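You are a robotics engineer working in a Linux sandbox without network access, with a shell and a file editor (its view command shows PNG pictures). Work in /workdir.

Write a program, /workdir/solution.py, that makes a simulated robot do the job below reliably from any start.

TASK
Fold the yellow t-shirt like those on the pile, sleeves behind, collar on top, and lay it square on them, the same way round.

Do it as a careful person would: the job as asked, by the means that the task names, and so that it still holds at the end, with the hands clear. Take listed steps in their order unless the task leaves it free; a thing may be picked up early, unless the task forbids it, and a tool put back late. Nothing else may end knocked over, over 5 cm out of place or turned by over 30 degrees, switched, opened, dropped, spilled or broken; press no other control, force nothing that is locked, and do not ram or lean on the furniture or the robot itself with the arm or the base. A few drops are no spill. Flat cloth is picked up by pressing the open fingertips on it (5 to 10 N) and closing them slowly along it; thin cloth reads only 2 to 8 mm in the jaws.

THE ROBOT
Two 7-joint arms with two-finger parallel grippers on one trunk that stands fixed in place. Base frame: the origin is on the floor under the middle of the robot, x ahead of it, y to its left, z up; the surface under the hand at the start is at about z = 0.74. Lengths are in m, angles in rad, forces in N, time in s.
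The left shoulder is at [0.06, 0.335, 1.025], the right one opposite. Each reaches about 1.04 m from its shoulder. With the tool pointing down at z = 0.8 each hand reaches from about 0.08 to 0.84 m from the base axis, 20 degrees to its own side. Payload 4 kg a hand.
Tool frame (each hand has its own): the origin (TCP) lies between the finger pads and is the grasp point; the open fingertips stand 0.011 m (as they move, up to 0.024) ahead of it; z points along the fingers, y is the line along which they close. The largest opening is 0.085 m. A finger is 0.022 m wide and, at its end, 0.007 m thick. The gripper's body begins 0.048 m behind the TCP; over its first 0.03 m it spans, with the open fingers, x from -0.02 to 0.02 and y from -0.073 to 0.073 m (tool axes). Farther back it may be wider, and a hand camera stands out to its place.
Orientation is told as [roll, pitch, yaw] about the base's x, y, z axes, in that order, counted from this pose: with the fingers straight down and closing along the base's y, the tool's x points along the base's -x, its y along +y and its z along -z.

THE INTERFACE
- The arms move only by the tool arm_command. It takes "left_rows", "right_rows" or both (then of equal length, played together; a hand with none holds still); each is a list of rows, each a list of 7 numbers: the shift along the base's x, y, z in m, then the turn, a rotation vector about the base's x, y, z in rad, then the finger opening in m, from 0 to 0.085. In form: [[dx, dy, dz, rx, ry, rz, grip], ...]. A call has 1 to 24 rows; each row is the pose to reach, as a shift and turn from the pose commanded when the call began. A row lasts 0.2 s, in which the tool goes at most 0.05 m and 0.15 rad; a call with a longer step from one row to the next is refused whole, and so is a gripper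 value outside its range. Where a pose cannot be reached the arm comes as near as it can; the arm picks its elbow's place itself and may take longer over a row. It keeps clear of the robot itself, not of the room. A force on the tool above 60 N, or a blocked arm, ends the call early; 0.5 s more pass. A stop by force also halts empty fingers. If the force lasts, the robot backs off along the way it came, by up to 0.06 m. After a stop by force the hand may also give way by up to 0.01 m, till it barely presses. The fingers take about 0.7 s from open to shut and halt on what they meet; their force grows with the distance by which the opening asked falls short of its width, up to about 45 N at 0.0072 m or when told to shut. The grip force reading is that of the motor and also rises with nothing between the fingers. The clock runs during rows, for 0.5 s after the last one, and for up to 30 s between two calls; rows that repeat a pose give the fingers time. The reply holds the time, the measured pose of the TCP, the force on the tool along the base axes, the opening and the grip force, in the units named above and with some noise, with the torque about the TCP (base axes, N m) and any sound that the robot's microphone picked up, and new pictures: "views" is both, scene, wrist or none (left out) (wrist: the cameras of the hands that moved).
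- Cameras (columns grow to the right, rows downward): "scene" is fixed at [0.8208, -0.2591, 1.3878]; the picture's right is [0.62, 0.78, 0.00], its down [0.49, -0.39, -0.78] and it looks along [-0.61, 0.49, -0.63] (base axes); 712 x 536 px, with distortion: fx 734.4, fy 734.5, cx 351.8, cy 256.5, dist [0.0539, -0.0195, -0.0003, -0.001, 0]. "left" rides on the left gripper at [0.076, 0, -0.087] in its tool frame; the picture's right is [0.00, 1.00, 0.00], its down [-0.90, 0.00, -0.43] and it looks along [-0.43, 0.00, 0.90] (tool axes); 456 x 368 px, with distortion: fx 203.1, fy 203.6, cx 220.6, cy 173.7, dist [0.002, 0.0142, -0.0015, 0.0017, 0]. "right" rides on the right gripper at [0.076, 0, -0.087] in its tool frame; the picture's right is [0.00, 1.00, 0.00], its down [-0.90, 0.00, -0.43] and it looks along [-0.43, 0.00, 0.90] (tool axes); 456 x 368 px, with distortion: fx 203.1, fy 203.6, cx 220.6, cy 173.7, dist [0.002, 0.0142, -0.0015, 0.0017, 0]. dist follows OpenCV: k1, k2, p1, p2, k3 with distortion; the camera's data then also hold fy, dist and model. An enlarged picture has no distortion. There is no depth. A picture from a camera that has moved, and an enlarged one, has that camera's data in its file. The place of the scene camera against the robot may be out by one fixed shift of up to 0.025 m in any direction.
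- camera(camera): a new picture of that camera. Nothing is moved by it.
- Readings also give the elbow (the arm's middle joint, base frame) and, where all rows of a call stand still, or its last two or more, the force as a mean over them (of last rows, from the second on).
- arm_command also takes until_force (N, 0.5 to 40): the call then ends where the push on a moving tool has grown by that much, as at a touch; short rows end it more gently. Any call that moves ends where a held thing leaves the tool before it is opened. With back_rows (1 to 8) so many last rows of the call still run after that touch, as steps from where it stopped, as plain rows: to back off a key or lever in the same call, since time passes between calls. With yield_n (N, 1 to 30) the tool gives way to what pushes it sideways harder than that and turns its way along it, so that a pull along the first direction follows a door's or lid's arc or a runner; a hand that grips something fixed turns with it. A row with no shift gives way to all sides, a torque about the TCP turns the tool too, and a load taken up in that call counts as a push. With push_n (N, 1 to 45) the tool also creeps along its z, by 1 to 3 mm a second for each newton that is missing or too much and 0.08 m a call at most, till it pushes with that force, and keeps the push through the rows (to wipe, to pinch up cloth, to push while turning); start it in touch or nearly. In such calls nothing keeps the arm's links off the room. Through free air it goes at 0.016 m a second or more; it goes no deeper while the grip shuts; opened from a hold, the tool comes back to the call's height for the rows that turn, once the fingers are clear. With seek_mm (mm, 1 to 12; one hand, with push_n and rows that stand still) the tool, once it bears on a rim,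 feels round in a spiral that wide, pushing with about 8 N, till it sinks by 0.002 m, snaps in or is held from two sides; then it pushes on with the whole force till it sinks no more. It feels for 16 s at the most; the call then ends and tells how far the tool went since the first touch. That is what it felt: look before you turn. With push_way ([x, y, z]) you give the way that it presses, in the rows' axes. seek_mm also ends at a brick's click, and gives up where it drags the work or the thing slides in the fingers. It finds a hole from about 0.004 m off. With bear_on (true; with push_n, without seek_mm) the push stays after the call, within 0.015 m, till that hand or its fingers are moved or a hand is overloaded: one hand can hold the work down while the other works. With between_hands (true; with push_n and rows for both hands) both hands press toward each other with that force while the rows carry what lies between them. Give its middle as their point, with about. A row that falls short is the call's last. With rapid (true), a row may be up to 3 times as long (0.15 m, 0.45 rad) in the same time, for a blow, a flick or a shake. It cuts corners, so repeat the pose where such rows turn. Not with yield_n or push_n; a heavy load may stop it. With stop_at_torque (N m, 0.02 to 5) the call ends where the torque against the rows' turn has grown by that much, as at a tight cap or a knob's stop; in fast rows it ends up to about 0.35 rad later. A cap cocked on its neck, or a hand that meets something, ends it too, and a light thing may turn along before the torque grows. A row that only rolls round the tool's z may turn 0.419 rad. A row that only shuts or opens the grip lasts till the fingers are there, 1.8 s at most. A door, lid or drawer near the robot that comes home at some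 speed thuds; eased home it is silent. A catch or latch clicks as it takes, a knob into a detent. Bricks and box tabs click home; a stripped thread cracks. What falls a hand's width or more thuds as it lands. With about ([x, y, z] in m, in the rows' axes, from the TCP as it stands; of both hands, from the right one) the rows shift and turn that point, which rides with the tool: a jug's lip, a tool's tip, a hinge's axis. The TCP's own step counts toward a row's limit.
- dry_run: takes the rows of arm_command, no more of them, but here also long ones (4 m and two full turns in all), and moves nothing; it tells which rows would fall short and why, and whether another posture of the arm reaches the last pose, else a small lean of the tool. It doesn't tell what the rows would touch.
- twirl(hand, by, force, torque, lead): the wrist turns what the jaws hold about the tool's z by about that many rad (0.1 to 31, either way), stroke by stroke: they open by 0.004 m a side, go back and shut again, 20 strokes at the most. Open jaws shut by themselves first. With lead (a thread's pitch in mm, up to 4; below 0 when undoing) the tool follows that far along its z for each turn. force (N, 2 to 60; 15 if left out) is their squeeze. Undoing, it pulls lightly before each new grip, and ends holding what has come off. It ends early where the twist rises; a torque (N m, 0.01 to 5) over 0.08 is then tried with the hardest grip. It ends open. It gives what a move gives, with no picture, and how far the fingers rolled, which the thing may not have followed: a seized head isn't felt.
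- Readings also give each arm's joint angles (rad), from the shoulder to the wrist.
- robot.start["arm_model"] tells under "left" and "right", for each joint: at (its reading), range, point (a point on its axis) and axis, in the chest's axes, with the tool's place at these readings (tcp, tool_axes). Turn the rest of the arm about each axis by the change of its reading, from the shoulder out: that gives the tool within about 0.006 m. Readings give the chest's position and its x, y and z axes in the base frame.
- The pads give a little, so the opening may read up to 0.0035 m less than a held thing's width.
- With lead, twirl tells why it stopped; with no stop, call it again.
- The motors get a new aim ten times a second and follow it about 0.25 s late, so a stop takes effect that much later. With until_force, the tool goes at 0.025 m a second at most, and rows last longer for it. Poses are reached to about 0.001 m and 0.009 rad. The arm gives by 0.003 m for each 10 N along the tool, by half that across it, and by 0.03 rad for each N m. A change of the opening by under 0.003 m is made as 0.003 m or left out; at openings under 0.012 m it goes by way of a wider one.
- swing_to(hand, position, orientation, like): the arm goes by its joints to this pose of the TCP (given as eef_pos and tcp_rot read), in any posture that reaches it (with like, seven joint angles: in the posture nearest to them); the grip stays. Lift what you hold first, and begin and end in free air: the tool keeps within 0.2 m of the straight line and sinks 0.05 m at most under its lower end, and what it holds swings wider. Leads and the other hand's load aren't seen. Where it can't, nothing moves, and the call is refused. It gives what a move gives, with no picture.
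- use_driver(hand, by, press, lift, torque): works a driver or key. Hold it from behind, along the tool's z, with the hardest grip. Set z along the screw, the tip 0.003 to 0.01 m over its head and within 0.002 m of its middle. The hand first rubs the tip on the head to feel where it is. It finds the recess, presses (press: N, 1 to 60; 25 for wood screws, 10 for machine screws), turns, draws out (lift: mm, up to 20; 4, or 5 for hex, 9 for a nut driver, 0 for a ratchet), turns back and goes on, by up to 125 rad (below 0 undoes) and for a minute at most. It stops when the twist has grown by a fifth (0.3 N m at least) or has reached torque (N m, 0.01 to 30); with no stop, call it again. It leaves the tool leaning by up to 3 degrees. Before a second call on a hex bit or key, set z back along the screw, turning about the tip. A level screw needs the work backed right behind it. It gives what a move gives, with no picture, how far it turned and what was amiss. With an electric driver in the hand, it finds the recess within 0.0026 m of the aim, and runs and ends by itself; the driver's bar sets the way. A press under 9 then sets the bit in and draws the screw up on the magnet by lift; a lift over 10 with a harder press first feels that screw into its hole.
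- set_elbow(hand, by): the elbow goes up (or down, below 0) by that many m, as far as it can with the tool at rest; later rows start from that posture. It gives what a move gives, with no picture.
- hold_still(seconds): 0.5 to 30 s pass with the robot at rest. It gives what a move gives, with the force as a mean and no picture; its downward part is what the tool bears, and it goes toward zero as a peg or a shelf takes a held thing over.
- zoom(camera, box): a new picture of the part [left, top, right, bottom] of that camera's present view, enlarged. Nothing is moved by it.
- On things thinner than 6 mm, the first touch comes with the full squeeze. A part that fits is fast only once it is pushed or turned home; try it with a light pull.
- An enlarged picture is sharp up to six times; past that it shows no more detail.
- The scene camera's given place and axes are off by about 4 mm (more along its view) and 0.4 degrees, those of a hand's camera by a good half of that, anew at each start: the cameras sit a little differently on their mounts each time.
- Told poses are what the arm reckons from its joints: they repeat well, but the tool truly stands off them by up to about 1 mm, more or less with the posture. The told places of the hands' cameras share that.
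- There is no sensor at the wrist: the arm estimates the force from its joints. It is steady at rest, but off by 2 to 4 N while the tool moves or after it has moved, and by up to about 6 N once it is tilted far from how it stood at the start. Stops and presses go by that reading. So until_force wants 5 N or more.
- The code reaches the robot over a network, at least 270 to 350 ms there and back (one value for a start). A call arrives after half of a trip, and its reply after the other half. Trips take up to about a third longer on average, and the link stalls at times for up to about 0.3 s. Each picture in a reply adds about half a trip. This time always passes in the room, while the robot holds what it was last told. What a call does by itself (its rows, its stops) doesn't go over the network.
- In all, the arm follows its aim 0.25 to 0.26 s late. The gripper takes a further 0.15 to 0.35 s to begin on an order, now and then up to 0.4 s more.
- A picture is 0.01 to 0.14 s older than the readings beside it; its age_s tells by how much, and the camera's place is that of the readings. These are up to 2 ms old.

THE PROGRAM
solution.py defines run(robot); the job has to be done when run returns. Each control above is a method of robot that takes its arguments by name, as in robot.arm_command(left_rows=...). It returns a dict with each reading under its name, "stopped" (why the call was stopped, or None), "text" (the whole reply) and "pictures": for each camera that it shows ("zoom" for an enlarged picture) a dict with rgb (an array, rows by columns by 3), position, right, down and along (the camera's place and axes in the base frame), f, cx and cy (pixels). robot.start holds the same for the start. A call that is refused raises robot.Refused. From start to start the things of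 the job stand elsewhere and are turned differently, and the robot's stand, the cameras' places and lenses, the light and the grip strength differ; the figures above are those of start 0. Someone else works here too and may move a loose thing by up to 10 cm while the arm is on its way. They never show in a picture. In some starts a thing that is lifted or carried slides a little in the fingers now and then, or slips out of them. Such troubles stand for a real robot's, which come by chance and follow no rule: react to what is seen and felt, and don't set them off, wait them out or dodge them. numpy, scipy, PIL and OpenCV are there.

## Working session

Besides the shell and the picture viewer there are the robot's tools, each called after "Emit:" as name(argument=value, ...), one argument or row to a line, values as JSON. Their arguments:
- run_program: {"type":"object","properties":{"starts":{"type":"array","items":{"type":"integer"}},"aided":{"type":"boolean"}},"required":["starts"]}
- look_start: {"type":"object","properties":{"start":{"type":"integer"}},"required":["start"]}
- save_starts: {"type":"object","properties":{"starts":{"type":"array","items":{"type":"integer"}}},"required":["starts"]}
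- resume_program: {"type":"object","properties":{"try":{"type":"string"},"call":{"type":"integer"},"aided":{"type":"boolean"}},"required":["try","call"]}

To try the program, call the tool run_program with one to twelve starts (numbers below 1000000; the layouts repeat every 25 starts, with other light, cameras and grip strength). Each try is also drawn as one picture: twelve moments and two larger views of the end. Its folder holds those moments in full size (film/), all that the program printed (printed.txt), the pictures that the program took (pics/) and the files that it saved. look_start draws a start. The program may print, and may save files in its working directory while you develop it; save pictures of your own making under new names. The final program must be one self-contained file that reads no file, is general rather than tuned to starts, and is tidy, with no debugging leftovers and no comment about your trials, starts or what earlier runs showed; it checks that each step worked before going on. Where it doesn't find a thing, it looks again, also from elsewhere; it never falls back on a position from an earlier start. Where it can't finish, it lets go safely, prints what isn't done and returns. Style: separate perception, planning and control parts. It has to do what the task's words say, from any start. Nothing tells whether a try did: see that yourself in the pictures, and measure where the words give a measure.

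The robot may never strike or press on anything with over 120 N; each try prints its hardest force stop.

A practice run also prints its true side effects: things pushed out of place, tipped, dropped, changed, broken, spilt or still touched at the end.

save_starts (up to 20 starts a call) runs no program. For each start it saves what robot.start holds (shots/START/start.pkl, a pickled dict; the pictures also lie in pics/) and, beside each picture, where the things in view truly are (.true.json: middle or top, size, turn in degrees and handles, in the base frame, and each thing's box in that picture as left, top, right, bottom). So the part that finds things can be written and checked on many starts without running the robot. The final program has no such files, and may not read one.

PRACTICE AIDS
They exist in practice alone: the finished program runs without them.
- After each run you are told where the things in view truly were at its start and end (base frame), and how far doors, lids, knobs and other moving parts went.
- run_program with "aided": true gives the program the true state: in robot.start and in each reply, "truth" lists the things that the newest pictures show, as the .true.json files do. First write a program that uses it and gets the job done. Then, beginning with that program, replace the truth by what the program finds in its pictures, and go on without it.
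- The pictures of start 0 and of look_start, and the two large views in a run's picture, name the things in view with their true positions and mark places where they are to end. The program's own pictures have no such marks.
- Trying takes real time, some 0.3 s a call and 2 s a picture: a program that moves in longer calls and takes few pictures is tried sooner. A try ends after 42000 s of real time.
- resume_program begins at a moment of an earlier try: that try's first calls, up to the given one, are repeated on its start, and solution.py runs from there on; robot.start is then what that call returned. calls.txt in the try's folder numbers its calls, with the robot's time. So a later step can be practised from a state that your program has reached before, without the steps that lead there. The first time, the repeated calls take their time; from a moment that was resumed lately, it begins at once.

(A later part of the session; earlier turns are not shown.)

```bash
cd /workdir; cat src/c_plan.py
```

```text
# ======================================================================== planning
# A pose is [x, y, z, turn, lean x, lean y, opening], with angles in degrees. The fingers point down,
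# leaning by so much toward x and y. The camera is on the side of the heading turn, and the fingers
# close across that heading.

UPPER_ARM, FOREARM, HAND = 0.421, 0.314, 0.31
FINGERTIP = 0.02
REACH = 0.975
SHOULDER_BITE, CORNER_BITE = 0.04, 0.058
SLEEVE_WAYS = {hand: direction(112 * side) for hand, side in SIDE.items()}

Site = namedtuple('Site', 'y near hem')
Plan = namedtuple('Plan', 'grips path release')


def swing_rotation(lean):
    return Rotation.from_rotvec(at(-across(lean), 0), degrees=True)


def tool_axes(pose):
    return (swing_rotation(pose[4:6]) * Rotation.from_euler('z', pose[3], degrees=True)).as_matrix() @ np.diag([1.0, -1.0, -1.0])


def pointing(lean):
    angle = np.radians(np.linalg.norm(lean))
    return at(unit(lean) * np.sin(angle), -np.cos(angle))


def fingertips(pose):
    return pose[:3] + FINGERTIP * pointing(pose[4:6])


def tilt_of(pose):
    """How far the fingers lean toward the camera's side."""
    return float(pose[4:6] @ direction(pose[3]))


def bearing(hand, point):
    return heading(np.asarray(point[:2]) - SHOULDER[hand][:2])


def unwrapped(hand, point, turn, most=180):
    towards = bearing(hand, point)
    return towards + np.clip(wrap(turn - towards), -most, most)


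def plain_posture(hand, point):
    """Joint angles with the elbow up and the wrist unwound, toward a point."""
    return [-SIDE[hand] * float(np.radians(bearing(hand, point))), 0.4, 0.0, 1.5, 0.0, 1.0, 0.0]


def strain(hand, tips, lean):
    """Above 0 where the arm would be too stretched, too folded or its wrist too bent."""
    z = pointing(lean)
    wrist = tips - (HAND + FINGERTIP) * z - SHOULDER[hand]
    d = np.linalg.norm(wrist)
    if not 0.27 < d < 0.70:
        return max(d - 0.70, 0.27 - d) * 10
    a = (UPPER_ARM ** 2 - FOREARM ** 2 + d * d) / (2 * d)
    elbow = wrist / d * a + unit([0, 0, 1] - wrist * wrist[2] / d ** 2) * np.sqrt(UPPER_ARM ** 2 - a * a)
    return max(np.degrees(np.arccos(np.clip(unit(wrist - elbow) @ z, -1, 1))) / 108 - 1, 0)


def reaching(hand, tips, turn, wished, opening):
    """The pose that has the fingertips at a point; the hand leans on from the lean wished as far as its reach needs."""
    out = direction(bearing(hand, tips))
    leans = (wished + extra * out for extra in sorted(range(-40, 91, 2), key=abs))
    lean = min((lean for lean in leans if np.linalg.norm(lean) < 90), key=lambda lean: strain(hand, tips, lean))
    return np.array([*tips - FINGERTIP * pointing(lean), unwrapped(hand, tips, turn, 135), *lean, opening])


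def holding(hand, xy, z, turn, tilt=0, opening=0.0):
    return reaching(hand, at(xy, z), turn, tilt * direction(turn), opening)


def moved(hand, pose, shift, opening=None):
    return reaching(hand, fingertips(pose) + shift, pose[3], pose[4:6], pose[6] if opening is None else opening)


def level_angles(hand, points, turn, tilt, stiffness=1):
    """The turn and tilt nearest to those wished in which both fingertips reach some points at one height."""
    turn, towards = unwrapped(hand, points[0], turn, 130), bearing(hand, points[0])

    def cost(angles):
        lean = angles[1] * direction(angles[0])
        return 1000 * sum(strain(hand, tips, lean) for tips in points) + stiffness * abs(angles[0] - turn) + abs(angles[1] - tilt)
    return min(((t, k) for t in np.linspace(turn, towards, 13) for k in tilt + np.arange(-60, 61, 3) if -21 <= k <= 58), key=cost)


def pinching(hand, xy, z, turn, tilt=0, opening=0.04):
    """The pose in which the open fingertips press on cloth that lies on a surface at height z."""
    turn, tilt = level_angles(hand, [at(xy, z)], turn, tilt)
    ahead = 0.024 - 0.93 * (0.0572 - np.sqrt(0.0572 ** 2 - (max(opening, 0.01) / 2 - 0.005) ** 2))
    sin, cos = np.sin(np.radians(tilt)), np.cos(np.radians(tilt))
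    back = ahead * sin - 0.011 * cos * np.clip(tilt / 15, -1, 1)
    return np.array([*np.asarray(xy) - direction(turn) * back, z + 0.001 + ahead * cos + 0.011 * abs(sin),
                     turn, *tilt * direction(turn), opening])


def viewing(hand, xy, z=1.22, tilt=12, turn=0):
    return holding(hand, xy, z, turn, tilt, 0.085)


def shifted(pose, shift, opening=None):
    return np.array([*pose[:3] + shift, *pose[3:6], pose[6] if opening is None else opening])


def raised(hand, pose, rise):
    return moved(hand, pose, [0, 0, rise])


def abreast(middle, half, z, tilt=0):
    """Poses for both hands, side by side about a point."""
    points = {hand: np.add(middle, [0, SIDE[hand] * half]) for hand in HANDS}
    return {hand: holding(hand, xy, z, 0.6 * bearing(hand, xy), tilt) for hand, xy in points.items()}


def work_site(table, pile):
    """Where the shirt is folded: its middle line between the pile and the table's end, and its near and far limits."""
    y = np.clip(0, max(pile.origin[1] + 0.39, table.left - 0.5), table.left - 0.28)
    return Site(y, max(table.front, 0.235) + 0.07, np.clip(0.83, table.front + 0.505, table.front + TABLE_DEPTH - 0.06))


def end_grip(hand, outline, way):
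    """The pinch on the end of a heap that reaches farthest in a direction."""
    return pinching(hand, tip(outline, way, 0.005), TABLE_Z, heading(way), -12, 0.045)


def end_ways(outline, slant):
    """The directions in which the hands look for two opposite ends of a heap, at a slant to its length."""
    way = direction(heading(long_axis(outline)) + slant)
    return {hand: way * (side if way[1] > 0 else -side) for hand, side in SIDE.items()}


def outer_grip(outline):
    """The hand and the pinch for the point in reach that sticks out of a heap most."""
    middle = centre(outline)
    options = [(hand, point) for point in outline[::10] for hand in HANDS]
    hand, point = max(options, key=lambda o: distance(o[1], middle) - 0.05 * abs(bearing(*o)) / 90
                      - 3 * max(distance(at(o[1], TABLE_Z), SHOULDER[o[0]]) - 0.85, 0))
    return hand, pinching(hand, point + 0.005 * unit(middle - point), TABLE_Z, heading(point - middle), -12, 0.045)


def hem_grips(hem):
    """The pinches just inside the two corners of a hem."""
    line = unit(hem.left - hem.right)
    spots = [hem.left + 0.015 * (hem.inward - line), hem.right + 0.015 * (hem.inward + line)]
    facing = np.sign(line[1])
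    return {hand: pinching(hand, xy, TABLE_Z, heading(-facing * hem.inward)) for hand, xy in zip(HANDS, spots[::int(facing) or 1])}


def side_grips(shirt, same, bite):
    """The hand of one side takes the hem's corner there, and the other hand the end of the sleeve; gives points and pinches."""
    frame, side, other = shirt.frame, SIDE[same], OTHER[same]
    u, v = frame.local(shirt.outline).T
    corner = shirt.outline[np.argmax(u + side * v)] - 0.014 * frame.axis - 0.008 * side * frame.left
    sleeve = tip(shirt.outline[u < 0.24], side * frame.left, 0.010)
    return {same: (corner, pinching(same, corner, TABLE_Z, bearing(same, corner), 0, bite)),
            other: (sleeve, pinching(other, sleeve, TABLE_Z, bearing(other, sleeve), 39, bite))}


def plan_side_fold(shirt, same, half):
    """Fold what stands out on one side over a line half the folded width from the middle."""
    frame, side = shirt.frame, SIDE[same]
    grips, spots = {}, {}
    for hand, (xy, grip) in side_grips(shirt, same, 0.022).items():
        u, v = frame.local(xy)
        line = half + (0.001 if hand == same else 0.0125 - 0.0045 * side)
        if side * v > line + (0.005 if hand == same else 0.02):
            gathered = grip[6] / 4 * abs(direction(grip[3]) @ frame.axis)
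            grips[hand], spots[hand] = grip, frame.point(u, side * (2 * line + gathered) - v)
    path = []
    for share, rise in ((0.08, 0.45), (0.28, 0.9), (0.5, 1.0), (0.72, 0.85), (0.92, 0.3), (1.0, 0.0)):
        path.append({'step': 0.04})
        for hand, grip in grips.items():
            start, end = fingertips(grip), at(spots[hand], TABLE_Z + 0.022)
            tips = start + share * (end - start)
            arc = max(distance(start, end) / 4, 0.02 if hand == same else 0.065)
            path[-1][hand] = holding(hand, tips[:2], tips[2] + rise * arc, grip[3], tilt_of(grip))
    return Plan(grips, path, spots)


def plan_turning_over(shirt, site):
    """Lift a flat shirt by its left side and lay it down toward the right, like a page."""
    grips = {hand: grip for hand, (_, grip) in side_grips(shirt, 'left', 0.045).items()}

    def both(y, z):
        return {hand: holding(hand, [fingertips(grip)[0], site.y + y], z, grip[3], tilt_of(grip)) for hand, grip in grips.items()}
    return Plan(grips, [both(0.16, 0.85), both(0.12, 1.17), both(0.17, 1.15), both(-0.17, 0.80), both(-0.2, 0.765)], None)


def plan_half_fold(strip):
    """Take the shoulders, with the fingers closing along the strip, and carry them over to the hem."""
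    frame = strip.frame
    u, v = frame.local(strip.outline).T
    shoulders = {}
    for hand, side in SIDE.items():
        off = side * min(0.088, flanks(strip, side)[0] - 0.013)
        shoulders[hand] = u[abs(v - off) < 0.004].min() + SHOULDER_BITE / 2 - 0.0055 + 0.0015 * side, off
    grips = {hand: pinching(hand, frame.point(*shoulders[hand]), TABLE_Z, frame.heading + 90 * SIDE[hand], 0, SHOULDER_BITE) for hand in HANDS}
    start = np.mean([shoulder[0] for shoulder in shoulders.values()])
    end = strip.length - start - 0.012
    stations = ((start + 0.02, 0.045), (start + 0.09, 0.12), (start + 0.17, 0.165), (end - 0.143, 0.155), (end - 0.048, 0.065), (end, 0.023))
    path = [{hand: holding(hand, frame.point(along, shoulders[hand][1] - 0.003 * SIDE[hand]), TABLE_Z + rise, grip[3], tilt_of(grip))
             for hand, grip in grips.items()} for along, rise in stations]
    path[-1] = {hand: raised(hand, pose, 0.022 * np.sin(np.radians(abs(pose[4:6] @ frame.axis)))) for hand, pose in path[-1].items()}
    return Plan(grips, path, None)


def corner_grip(hand, outline, frame, wished, tilt):
    """The pinch that gathers all layers near a far corner of the folded shirt, with one finger on the very edge; gives point and pinch.

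    A hand that cannot turn as wished closes more aslant, and is set farther in to keep that finger off the corner's tip.
    """
    side, bite = SIDE[hand], CORNER_BITE
    u, v = frame.local(outline).T
    far = u[abs(side * v - 0.08) < 0.008].max(initial=0)
    flank = (side * v)[abs(u - far + 0.035) < 0.012].max(initial=0)
    spot = frame.point(far - bite / 2, side * (min(flank, 0.104) - 0.026))
    turn, tilt = level_angles(hand, [at(spot, TABLE_Z)], frame.heading + wished, tilt)
    inset = min(0.0008 * abs(turn - frame.heading - wished), 0.015)
    closing = Frame(spot - side * inset * frame.left, side * across(direction(turn)))
    without_collar = outline - np.outer(np.maximum(u - far - 0.003, 0), frame.axis)
    ahead, aside = closing.local(without_collar).T
    spot = closing.point(ahead[abs(aside) < 0.008].max(initial=0) - 0.003 - bite / 2, 0)
    return spot, pinching(hand, spot, TABLE_Z, turn, tilt, bite)


def plan_laying(outline, packet, pile, top):
    """Lift the folded shirt by its far corners, set its fold on the pile's near edge, lay the rest down and stroke the corners out."""
    source, target = packet.frame, pile.frame
    wishes = {'left': (np.clip(bearing('left', target.point(0.095, 0.08)) - target.heading, -70, -35), 48), 'right': (70, 45)}
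    places, grips = {}, {}
    for hand in HANDS:
        spot, grips[hand] = corner_grip(hand, outline, source, *wishes[hand])
        places[hand] = source.local(spot)
    start = np.mean([place[0] for place in places.values()])
    hang = start + packet.length / 2
    near = -pile.length / 2 - 0.012
    end = near + hang

    def point(frame, hand, along, rise=0.0):
        """Where a hand holds the shirt; what it has gripped farther out than the other, it holds higher as the shirt rises."""
        upright, ahead = min(rise / hang, 1), places[hand][0] - start
        aside = places[hand][1] - 0.006 * SIDE[hand] - 0.0025 + 0.00025 * frame.heading
        return frame.point(along + (1 - upright) * ahead, aside), rise + upright * (ahead - 0.0035 * SIDE[hand])
    strokes = {hand: [point(target, hand, end)[0] + length * direction(target.heading + 45 * SIDE[hand]) for length in (0, 0.048)] for hand in HANDS}
    before = {hand: (grip[3], tilt_of(grip)) for hand, grip in grips.items()}
    after = {hand: level_angles(hand, [at(xy, top + 0.01) for xy in strokes[hand]], turn - source.heading + target.heading, tilt, 3)
             for hand, (turn, tilt) in before.items()}

    def both(frame, z, angles, along, rise):
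        points = {hand: point(frame, hand, along, rise) for hand in HANDS}
        return {hand: holding(hand, xy, z + height, *angles[hand]) for hand, (xy, height) in points.items()}

    def stroking(k, opening, **more):
        return {**more, **{hand: pinching(hand, strokes[hand][k], top + 0.01, *after[hand], opening) for hand in HANDS}}
    lifting = [both(source, TABLE_Z, before, start - back, rise) for back, rise in ((0.015, 0.05), (0.08, 0.15), (0.17, top - TABLE_Z + hang + 0.05))]
    landing = [{'step': 0.035, **both(target, top, after, along, rise)}
               for along, rise in ((near + 0.003, hang + 0.04), (near, hang + 0.005), (end - hang / 2, hang * 0.58), (end - 0.02, 0.045))]
    release = [stroking(0, 0.02, rows=2), stroking(0, 0.038, rows=5), stroking(1, 0.038, step=0.015)]
    return Plan(grips, [*lifting, *landing, stroking(0, 0.0, rows=3)], release + [{hand: raised(hand, release[-1][hand], 0.11) for hand in HANDS}])


def collar_grips(outline, frame, z):
    """Shallow pinches that take only the top layer of a folded shirt, beside its collar."""
    u, v = frame.local(outline).T
    angles = {'left': (-60, 45), 'right': (frame.heading - 80, -12)}
    return {hand: pinching(hand, frame.point(u[abs(side * v - 0.062) < 0.008].max(initial=0) - 0.032, side * 0.062), z, *angles[hand], 0.032)
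            for hand, side in SIDE.items()}


def plan_unfolding(outline, frame, z, site):
    """Lift a folded shirt by its collar until it hangs over the site, and trail it down on its front toward the robot."""
    grips = collar_grips(outline, frame, z)
    half = distance(*(fingertips(grip) for grip in grips.values())) / 2

    def both(middle, z):
        return {hand: holding(hand, np.add(middle, [0, SIDE[hand] * half]), z, *angles) for hand, angles in (('left', (-60, 45)), ('right', (-80, -12)))}
    far = np.array([site.near + 0.40, site.y])
    peel = [{hand: moved(hand, grip, at(-back * frame.axis, rise), 0.0) for hand, grip in grips.items()} for back, rise in ((0.015, 0.05), (0.12, 0.2))]
    lift = peel + [both((frame.point(-0.08, 0) + far) / 2, 1.16), both(far, 1.29)]
    return Plan(grips, lift, [both(far, 1.2), both([site.near + 0.02, site.y], 0.78), both([site.near - 0.02, site.y], 0.765)])


def patting(hands, xy, z):
    """The hand and the pose that lay the fingers flattest over a point."""
    for tilt, turn, hand in product((75, 69, 63, 57, 51, 45, 36, 27), (0, -25, 25, -50, 50), hands):
        way = direction(bearing(hand, xy) + turn)
        tips = at(xy + 0.035 * way, z + 0.011)
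        wrist = tips - (HAND + FINGERTIP) * pointing(tilt * way)
        if distance(wrist + [0, 0, 0.08], SHOULDER[hand]) > 0.32 and not any(strain(hand, tips + [0, 0, rise], tilt * way) for rise in (0, 0.08)):
            return hand, np.array([*tips - FINGERTIP * pointing(tilt * way), heading(way), *tilt * way, 0.04])
    return None, None


def push_poses(contact, normal, shift):
    """Waypoints in which the right hand's open fingers, side by side, push a side of the pile; or None."""
    ahead = abs(wrap(heading(normal) - bearing('right', contact + shift / 2))) < 90
    turn = unwrapped('right', contact, heading(normal if ahead else -normal))
    tilts = sorted(range(6, 49, 3), key=lambda tilt: abs(tilt - 21)) if ahead else range(-6, 37, 3)
    start, end = contact - 0.045 * normal, contact + shift - 0.011 * normal
    ways = []
    for xy, rise, step in ((start, 0.05, 0.047), (start, 0.006, 0.025), (contact - 0.02 * normal, 0.006, 0.047),
                           (end, 0.006, 0.02), (end - 0.03 * normal, 0.01, 0.047)):
        tilt = next((tilt for tilt in tilts if not strain('right', at(xy, TABLE_Z + 0.015), tilt * direction(turn))), None)
        if tilt is None:
            return None
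        lean = tilt * direction(turn)
        tips = at(xy, TABLE_Z + rise + 0.011 * abs(np.sin(np.radians(tilt))))
        ways.append({'right': np.array([*tips - 0.011 * pointing(lean), turn, *lean, 0.085]), 'step': step})
    return ways


def next_push(pile, target):
    """The waypoints of the next push that brings the pile toward a target, and the pile after it; or None."""
    frame = pile.frame
    error = target - frame.origin
    sides = [(sign * normal, size / 2 + 0.005) for normal, size in ((frame.axis, pile.length), (frame.left, pile.width)) for sign in (1, -1)]
    for normal, half in sorted(sides, key=lambda side: -side[0] @ error):
        way = direction(heading(normal) + np.clip(wrap(heading(error) - heading(normal)), -20, 20))
        shift = way * min(error @ way, error @ normal / (way @ normal))
        ways = error @ normal > 0.01 and push_poses(frame.origin - way * half / (way @ normal), normal, shift)
        if ways:
            return ways, pile._replace(frame=Frame(frame.origin + shift, frame.axis))
    return None


def can_push(pile, target, table, keep_off):
    """Whether two pushes slide the pile there, on the table and clear of some points."""
    for _ in range(2):
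        push = distance(pile.frame.origin, target) > 0.015 and next_push(pile, target)
        if push:
            pile = push[1]
            if (corners(pile.frame, pile.length, pile.width)[:, 0].min() < table.front - 0.01
                    or abs(pile.frame.local(keep_off)).max(1).min() < 0.15):
                return False
    return distance(pile.frame.origin, target) <= 0.015


def in_reach(frame, slack=0.0):
    """Whether the left hand reaches all along the left side of a pile, and passes in front of the right arm there."""
    stretch = max(distance(at(frame.point(u, 0.08), z), SHOULDER['left']) for u, z in ((0.095, 0.79), (-0.11, 1.0)))
    nearest = 0.25 + 0.0065 * frame.heading + 0.6 * max(-0.5 - frame.origin[1], 0)
    return stretch < REACH + slack and frame.origin[0] > nearest - slack and abs(frame.heading) < 55


def place_in_reach(pile, table, keep_off):
    """The nearest place in reach of both hands to which the pile can be pushed, and from which it can be pushed back."""
    frame = pile.frame
    shifts = np.mgrid[-0.3:0.151:0.01, 0:0.451:0.01].reshape(2, -1).T.round(3)
    for shift in sorted(shifts, key=lambda s: np.hypot(1.2 * s[0], s[1]) + 0.4 * min(abs(s @ frame.axis), abs(s @ frame.left))):
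        place = pile._replace(frame=Frame(frame.origin + shift, frame.axis))
        if (in_reach(place.frame) and can_push(pile, place.frame.origin, table, keep_off)
                and can_push(place, frame.origin, table, [[0, 0]])):
            return place.frame.origin
    return None
```

```bash
cd /workdir; cat src/e_job.py
```

```text
class Job:
    """The steps of the job, each checked by a look before the next one."""

    def __init__(self, robot):
        self.arms = Arms(robot)
        self.site = Site(0.0, 0.3, 0.83)
        self.table = self.pile = self.home = self.outline = self.pictures = self.misfolded = None
        self.top = TABLE_Z + 0.04
        self.doubted = self.laid = False
        self.undone = 'the shirt is not spread out'

    # ---- looking

    def parked(self, hand):
        return {hand: viewing(hand, [0.42, SIDE[hand] * max(0.35, SIDE[hand] * self.site.y + 0.42)], 1.15)}

    def survey(self):
        """Find the table, the pile and the loose shirt."""
        pictures = []
        for x, left, right in ((0.5, 0.25, -0.4), (0.42, 0.0, -0.65), (0.6, 0.5, -0.15)):
            views = {'left': viewing('left', [x, left], tilt=15), 'right': viewing('right', [x, right], tilt=15)}
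            for hand in HANDS if self.arms.pose('right')[1] < left - 0.45 else HANDS[::-1]:
                self.arms.swing(hand, views[hand])
            pictures += [self.arms.photo(hand) for hand in HANDS]
            self.table = find_table(pictures)
            patches = sorted(outlines(cloth_mask(pictures, TABLE_Z + 0.025)), key=lambda patch: -fit_box(patch, (1, 0)).fill)
            if self.table and len(patches) > 1:
                for k, patch in enumerate(patches):
                    if self.find_pile(fit_box(patch, (1, 0))):
                        self.outline = max(patches[:k] + patches[k + 1:], key=area)
                        self.site = work_site(self.table, self.pile.frame)
                        self.arms.farthest = self.table.front + TABLE_DEPTH - 0.03
                        note('table', self.table, self.site)
                        return
        raise Stuck('the pile and the shirt were not found')

    def find_pile(self, box):
        """Whether a patch is the pile: square, with a collar on top. If so, note which way it lies and feel its height."""
        self.pile = box
        outline, box, close_up = self.look_at_pile()
        boxes = [fit_box(outline, axis) for axis in (box.frame.axis, box.frame.left, -box.frame.axis, -box.frame.left)]
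        clarity = [find_collar(close_up, self.level(), far_edge(box)).clarity for box in boxes]
        self.pile = boxes[int(np.argmax(clarity))]
        note('pile', np.array(clarity), self.pile.frame.origin, self.pile.frame.heading, *self.pile[1:])
        if max(clarity) < 1.6 or self.pile.fill < 0.8:
            return False
        self.top = self.feel_top()
        return True

    def feel_top(self):
        middle = self.pile.frame.origin
        return TABLE_Z + 0.002 + self.arms.touch('right', pinching('right', middle, TABLE_Z, bearing('right', middle)), 0.09, 5)

    def level(self):
        """The height at which the pile shows its outline."""
        return self.top + (0.014 if self.laid else -0.004)

    def look_at_pile(self, heights=(1.12, 1.25)):
        """Look at the pile with the right hand's camera; gives its outline, its box and a close picture."""
        note('stage', 'pile')
        frame, z = self.pile.frame, self.level()
        out = direction(0.5 * bearing('right', frame.origin))
        for height in heights:
            self.arms.go({**self.parked('left'), 'right': viewing('right', frame.origin - 0.08 * out, height, 24, heading(out))})
            picture = self.arms.photo('right')
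            patches = [patch for patch in outlines(cloth_mask([picture], z)) if distance(centre(patch), frame.origin) < 0.2]
            if patches:
                outline = min(patches, key=lambda patch: distance(centre(patch), frame.origin))
                box = fit_box(outline, frame.axis)
                if distance(box.frame.origin, frame.origin) < 0.04 or height == heights[-1]:
                    return outline, box, self.arms.close_up('right', picture, [at(xy, z) for xy in corners(box.frame, 0.27, 0.27)])
                frame = box.frame
        raise Stuck('the pile is not in sight')

    def locate_pile(self):
        self.pile = self.pile._replace(frame=self.look_at_pile()[1].frame)

    def seek(self, middle, z=TABLE_Z + 0.005):
        """Look for the shirt beside the pile with both hands' cameras, around a point and then from farther apart."""
        apart = 0.17
        for _ in range(3):
            self.arms.go({hand: viewing(hand, [np.clip(middle[0] - 0.07, 0.42, 0.62), middle[1] + SIDE[hand] * apart]) for hand in HANDS})
            self.pictures = {hand: self.arms.photo(hand) for hand in HANDS}
            note('zoom')
            off_pile = (abs(self.pile.frame.local(GRID)) > (self.pile.length / 2 + 0.03, self.pile.width / 2 + 0.03)).any(-1)
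            patches = outlines(cloth_mask(self.pictures.values(), z) & off_pile)
            apart = 0.17 if patches else apart + 0.12
            if patches:
                self.outline = max(patches, key=area)
                cut = cut_off(self.outline, self.pictures.values(), z)
                note('cut', len(cut))
                if len(cut) < 5:
                    break
                middle = (centre(self.outline) + cut.mean(0)) / 2
        return bool(patches)

    def look(self, middle=None, z=TABLE_Z + 0.005):
        """Take the shirt's outline anew, around where it was unless told otherwise."""
        if self.arms.state['clock'] > TIME_LIMIT:
            raise Stuck('the tries are used up')
        if not self.seek(centre(self.outline) if middle is None else middle, z):
            raise Stuck('the shirt is not in sight')

    def collar_at(self, edge, z):
        """The front neckline at an edge of the shirt, from close pictures at the place of the last look."""
        region = [at(xy, z) for xy in corners(Frame(edge.point(-0.05, 0), edge.axis), 0.18, 0.24)]
        return clearest(find_collar(self.arms.close_up(hand, picture, region), z, edge) for hand, picture in self.pictures.items())

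    # ---- taking hold

    def hover(self, grips, height=0.10, in_turn=False):
        """Bring the hands over their grips; gives their pictures."""
        note('stage', 'hover')
        note('grips', *grips.values())
        for hands in [[hand] for hand in grips] if in_turn else [grips]:
            self.arms.move({hand: raised(hand, grips[hand], height) for hand in hands})
        return {hand: self.arms.photo(hand) for hand in grips}

    def pinch(self, grips, least=2.5):
        if self.arms.pinch(grips, centre(self.outline), least):
            return True
        self.arms.let_go(grips)
        return False

    def take(self, grips, least=2.5, in_turn=False):
        """Pinch the shirt if it still lies as it was seen; False, with the hands empty, if it is not held."""
        pictures = self.hover(grips, in_turn=in_turn)
        self.doubted = not self.doubted and any(has_moved(pictures[hand], self.outline, fingertips(grips[hand])[:2]) for hand in grips)
        return not self.doubted and self.pinch(grips, least)

    def take_side(self, shirt, same, grips):
        """Take a side of the shirt, for which the other hand reaches across behind the hand of that side."""
        other = OTHER[same]
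        self.arms.move({other: holding(other, shirt.frame.point(0.13, SIDE[other] * 0.12), 0.92, SIDE[same] * 40, 27, 0.022)})
        return self.take(grips, in_turn=True)

    def uncross(self, shirt, hand):
        self.arms.move({hand: holding(hand, shirt.frame.point(0.12, SIDE[hand] * 0.2), 0.95, 0, 20, 0.05)})

    def set_down(self):
        """Lay whatever the hands still hold on the work site, and open them."""
        hands = self.arms.shut()
        holders = [hand for hand in hands if self.arms.holds(hand)]
        if hands:
            height = max(1.1, *(self.arms.pose(hand)[2] for hand in hands))
            high, low = abreast([self.site.near + 0.25, self.site.y], 0.12, height), abreast([self.site.near + 0.1, self.site.y], 0.12, 0.79)
            self.arms.move({hand: raised(hand, self.arms.pose(hand), height - self.arms.pose(hand)[2]) for hand in hands}, high)
            self.arms.move({hand: low[hand] for hand in holders or hands})
            self.arms.let_go(hands)

    # ---- spreading out

    def hang_out(self):
        """Lift the shirt by one pinch, from the table or off the pile, shake its folds out and trail it down across the site."""
        site = self.site
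        note('stage', 'heap')
        if not self.laid and self.seek([site.near + 0.2, site.y]):
            hand, grip = outer_grip(self.outline)
        elif self.laid or self.feel_top() > self.top + 0.005:
            self.outline = corners(self.pile.frame, self.pile.length, self.pile.width)
            shoulder = self.pile.frame.point(0.055, -0.055)
            hand, grip = 'right', pinching('right', shoulder, self.top + 0.016, bearing('right', shoulder), 0, 0.045)
        else:
            raise Stuck('the shirt is not in sight')
        self.laid = False
        self.arms.go(self.parked(OTHER[hand]))
        self.hover({hand: grip})
        if not self.pinch({hand: grip}):
            raise Spoiled('the shirt could not be taken')
        self.arms.carry({hand: moved(hand, grip, [0, 0, 0.45], 0.0)}, {hand: holding(hand, [site.near + 0.3, site.y - SIDE[hand] * 0.1], 1.33, 0, 20)})
        self.arms.shake()
        self.arms.carry({hand: holding(hand, [site.near + 0.05, site.y + SIDE[hand] * 0.22], 0.77, 0)})
        self.arms.let_go([hand])

    def open_out(self, ways):
        """Take the shirt's ends in two directions, stretch it between them and trail it down toward the robot."""
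        arms, site = self.arms, self.site
        grips = {hand: end_grip(hand, self.outline, ways[hand]) for hand in HANDS}
        for hand, picture in self.hover(grips, 0.13).items():
            edge = np.vstack([np.zeros((0, 2)), *outlines(cloth_mask([picture], TABLE_Z + 0.005), 0.002)])
            edge = edge[np.linalg.norm(edge - tip(self.outline, ways[hand], 0), axis=1) < 0.035]
            if len(edge) < 10:
                return False
            grips[hand] = end_grip(hand, edge, ways[hand])
        if not self.pinch(grips):
            return False
        top = [site.near + 0.40, site.y]
        middle = (np.mean([grip[:2] for grip in grips.values()], axis=0) + top) / 2
        arms.carry({hand: shifted(grip, [0, 0, 0.06], 0.0) for hand, grip in grips.items()},
                   {hand: holding(hand, middle + [0, 0.145 * side], 1.0, 35 * side) for hand, side in SIDE.items()},
                   abreast(top, 0.14, 1.26, 15))
        half = arms.pull_taut(top, 1.26, 0.26)
        arms.carry(abreast(top, half, 1.15, 9), abreast([site.near + 0.04, site.y], half, 0.78), abreast([site.near, site.y], half - 0.012, 0.765))
        arms.let_go(HANDS)
        return True

    def spread_by_hem(self, hem):
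        """Let the shirt hang from the corners of its hem and trail it down, collar first, away from the robot."""
        arms, site = self.arms, self.site
        grips = hem_grips(hem)
        if not self.take(grips):
            return False
        top = [0.50, site.y]
        arms.carry({hand: shifted(grip, [0, -0.015 * SIDE[hand], 0.06], 0.0) for hand, grip in grips.items()},
                   abreast(top, distance(hem.left, hem.right) / 2 - 0.045, 1.27, 15))
        half = arms.pull_taut(top, 1.27, HEM_WIDTH / 2 + 0.02)
        start = max(site.hem - SHIRT_LENGTH - 0.16, 0.21)
        neck = site.hem - SHIRT_LENGTH - 0.02
        stations = ((start, 1.25), (start + 0.21, 1.08), (neck + 0.30, 1.02), (site.hem - 0.07, 0.795))
        arms.carry(*(abreast([x, site.y], half, z, np.clip(60 * (z - 1.0), 0, 15)) for x, z in stations),
                   {**abreast([site.hem - 0.015, site.y], half, 0.752), 'step': 0.03})
        arms.let_go(HANDS, (0.02, 0))
        return True

    def turn_over(self, shirt):
        plan = plan_turning_over(shirt, self.site)
        if self.take_side(shirt, 'left', plan.grips):
            self.arms.carry(*plan.path)
            self.arms.let_go(HANDS, (0, -0.02))
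        self.uncross(shirt, 'right')

    def open_heap(self, middle, slant=None):
        """Open a heap by its ends, at a slant to its length; with no slant, a bundle by its sleeves."""
        for _ in range(3):
            note('stage', 'heap')
            self.look(middle)
            if self.open_out(SLEEVE_WAYS if slant is None else end_ways(self.outline, slant)):
                return

    def unfold(self, outline, frame):
        """Shake a badly folded shirt out by its collar; False if it could not be taken."""
        plan = plan_unfolding(outline, frame, (self.top if self.laid else TABLE_Z) + 0.003, self.site)
        self.outline = outline
        self.hover(plan.grips)
        if not self.pinch(plan.grips):
            return False
        self.laid = False
        self.arms.carry(*plan.path)
        self.arms.shake()
        self.arms.carry(*plan.release)
        self.arms.let_go(HANDS)
        return True

    def spread_out(self, unfolded):
        """Bring the opened shirt to lie flat on its front with the hem away from the robot, by its hem and its sleeves in turn."""
        site = self.site
        by_hem = 0
        for k in range(8):
            note('stage', 'spread' if by_hem else 'opened')
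            self.look([site.hem - 0.25 if by_hem else site.near + 0.2, site.y])
            size = area(self.outline) / (SHIRT_LENGTH * HEM_WIDTH)
            hem = find_hem(self.outline, 0.02 if unfolded and k == 0 else 0.006)
            shirt = hem and measure_shirt(self.outline, -hem.inward)
            note('shirt', *((hem.flaw, shirt.frame.heading, shirt.length, shirt.width, area(self.outline), lies_flat(shirt)) if hem else ()))
            if hem and lies_flat(shirt) and abs(shirt.frame.heading) < 12 and abs(shirt.frame.origin[1] - site.y) < 0.06:
                if self.collar_at(Frame(shirt.frame.origin, -shirt.frame.axis), TABLE_Z + 0.005).clarity < CLEAR_COLLAR:
                    return shirt
                self.turn_over(shirt)
                by_hem = 0
            elif hem and size > 0.45 and by_hem < (2 if hem.flaw < 0.022 and shirt.length > SHIRT_LENGTH - 0.03 else 1):
                by_hem += self.spread_by_hem(hem)
            elif size < 0.55:
                break
            elif self.open_out(SLEEVE_WAYS):
                by_hem = 0
        raise Spoiled('the shirt does not lie flat')

    # ---- folding

    def pat(self, hands, points, z):
        """Press puffed cloth down at some points with the flat of the fingers."""
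        for xy in points:
            hand, pose = patting(hands, xy, z)
            note('pat', hand, pose)
            if hand:
                self.arms.go(self.parked(OTHER[hand]))
                self.arms.unwind(hand)
                self.arms.touch(hand, pose, 0.05, 8)
                hands = [hand]

    def fold_side(self, shirt, same):
        """Fold one side, with its sleeve, onto the back; gives the shirt with its frame on the middle of the strip to be."""
        side, half = SIDE[same], self.pile.width / 2
        for _ in range(3):
            plan = plan_side_fold(shirt, same, half)
            if plan.grips and self.take_side(shirt, same, plan.grips):
                self.arms.deliver(*plan.path)
                self.arms.smooth_open(plan.release, TABLE_Z + 0.003, 0.06)
            self.uncross(shirt, OTHER[same])
            note('stage', 'side' if same == 'left' else 'strip')
            self.look()
            shirt = recentred(measure_shirt(self.outline, shirt.frame.axis), half)
            offsets = flanks(shirt, side) - half
            note('flanks', offsets, shirt.length, shirt.width)
            if offsets.min() < -0.036 or shirt.length < SHIRT_LENGTH - 0.04:
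                break
            if offsets.max() < 0.035:
                return shirt
        raise Spoiled(f'the {same} side is not folded straight')

    def fold_in_half(self, strip):
        """Flatten the sleeves and fold the collar end over onto the hem; gives the folded shirt's box."""
        self.pat(HANDS, [strip.frame.point(0.13, v) for v in (0.045, -0.045)], TABLE_Z + 0.004)
        for _ in range(3):
            note('stage', 'strip2')
            self.look()
            strip = measure_shirt(self.outline, strip.frame.axis)
            plan = plan_half_fold(strip)
            if self.take(plan.grips):
                break
        else:
            raise Spoiled('the shoulders could not be taken')
        self.arms.deliver(*plan.path)
        self.arms.let_go(HANDS, 0.045 * strip.frame.axis, 0.0)
        note('stage', 'folded')
        self.look(strip.frame.point(0.7 * strip.length, 0), TABLE_Z + 0.01)
        packet = fit_box(self.outline, strip.frame.axis)
        self.judge(self.outline, packet, self.collar_at(far_edge(packet), TABLE_Z + 0.015))
        return packet

    def judge(self, outline, box, collar):
        """Have a badly folded or laid shirt done again; if it is too late for that, give its fault."""
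        fault = fault_of(outline, box, collar, self.pile)
        if self.laid and overhang(outline, self.pile) > 0.034:
            fault = 'it does not lie square on the pile'
        if fault and self.arms.state['clock'] < LAST_ATTEMPT:
            frame = self.pile.frame if self.laid else box.frame
            if collar.clarity > CLEAR_COLLAR:
                self.misfolded = outline, Frame(frame.point(0, frame.local(collar.point)[1]), frame.axis)
            elif self.laid:
                self.misfolded = outline, frame
            raise Spoiled(fault)
        return fault

    # ---- laying on the pile

    def push(self, ways):
        """Push with the right hand along some waypoints; False if it did not get to their start."""
        if not self.arms.go({'right': raised('right', ways[0]['right'], 0.13)}):
            return False
        self.arms.move(*ways)
        self.arms.move({'right': raised('right', self.arms.pose('right'), 0.15)})
        return True

    def slide_pile(self, target, near_enough):
        """Push the pile along the table, looking after each push, until it is near enough to a target."""
        for _ in range(4):
            push = distance(target, self.pile.frame.origin) > near_enough and next_push(self.pile, target)
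            if not push:
                break
            note('push', push[0][2]['right'], push[1].frame.origin - self.pile.frame.origin)
            ways, pushed = push
            if self.push(ways):
                self.pile = pushed
            self.locate_pile()

    def bring_pile_in_reach(self):
        self.locate_pile()
        if not in_reach(self.pile.frame, 0.015):
            self.home = self.pile.frame.origin if self.home is None else self.home
            place = place_in_reach(self.pile, self.table, self.outline)
            if place is not None:
                self.slide_pile(place, 0.02)
        if not in_reach(self.pile.frame, 0.04):
            raise Stuck('the pile cannot be brought within reach of both hands')

    def put_pile_back(self):
        if self.home is not None:
            self.slide_pile(self.home, 0.025)

    def clear_site(self):
        if self.pile.frame.origin[1] > self.site.y - 0.39:
            self.put_pile_back()

    def look_at_laid(self):
        """The outline, the box and the collar of the shirt on top of the pile, seen again from higher up if the collar is unclear."""
        for heights in (1.12, 1.25), (1.2,):
            outline, box, close_up = self.look_at_pile(heights)
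            collar = clearest(find_collar(close_up, self.top + 0.04, far_edge(each)) for each in (box, self.pile))
            if collar.clarity > CLEAR_COLLAR:
                break
        note('laid', self.pile.frame.local(box.frame.origin), box.frame.heading - self.pile.frame.heading, overhang(outline, self.pile))
        return outline, box, collar

    def lay(self, packet):
        """Carry the folded shirt onto the pile; gives the fault that it is left with, if any."""
        for _ in range(3):
            self.bring_pile_in_reach()
            plan = plan_laying(self.outline, packet, self.pile, self.top)
            if self.take(plan.grips, 7):
                break
            self.look(z=TABLE_Z + 0.01)
            packet = fit_box(self.outline, packet.frame.axis)
        else:
            raise Spoiled('the folded shirt could not be taken')
        note('stage', 'lifted')
        self.arms.carry(*plan.path[:4])
        self.arms.deliver(*plan.path[4:])
        self.laid = True
        if not self.arms.move(*plan.release):
            self.arms.let_go(HANDS)
        note('rename', 'laid')
        return self.judge(*self.look_at_laid())

    def finish(self):
        """Pat the laid shirt down and put the pile back; gives the fault that a last look shows, if any."""
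        self.pat(['right'], [self.pile.frame.point(-0.02, v) for v in (0.045, -0.045)], self.top + 0.006)
        note('rename', 'back')
        self.put_pile_back()
        note('rename', 'patted')
        if self.home is not None and distance(self.home, self.pile.frame.origin) > 0.045:
            return 'the pile is not back in its place'
        return fault_of(*self.look_at_laid(), self.pile)

    # ---- the whole job

    def start_over(self):
        """Open the shirt anew; whether it could be unfolded by its collar."""
        self.set_down()
        misfolded, self.misfolded = self.misfolded, None
        unfolded = misfolded and self.unfold(*misfolded)
        if not unfolded:
            self.hang_out()
        self.clear_site()
        self.open_heap([self.site.near + 0.2, self.site.y], None if unfolded else 0)
        return unfolded

    def attempt(self, first):
        self.undone = 'the shirt is not spread out'
        if first:
            self.open_heap(None, -33)
        shirt = self.spread_out(not first and self.start_over())
        self.undone = 'the shirt is not folded'
        for hand in HANDS:
            shirt = self.fold_side(shirt, hand)
        packet = self.fold_in_half(shirt)
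        self.undone = 'the folded shirt does not lie neatly on the pile'
        faults = [self.lay(packet), self.finish()]
        if any(faults):
            raise Stuck(faults[0] or faults[1])

    def run(self):
        self.survey()
        for k in range(6):
            try:
                return self.attempt(k == 0)
            except Spoiled as reason:
                print(f'Attempt {k + 1} failed: {reason}.')
                if self.arms.state['clock'] > LAST_ATTEMPT:
                    break
        raise Stuck('the tries are used up')

    def give_up(self):
        """Let go, and put the pile back where it stood."""
        self.set_down()
        with suppress(Stuck):
            self.put_pile_back()


def run(robot):
    job = Job(robot)
    try:
        job.run()
    except (Stuck, robot.Refused) as reason:
        print(f'Not done: {job.undone}, as {reason}.')
        job.give_up()
    job.arms.go({**job.parked('left'), **job.parked('right')})
```

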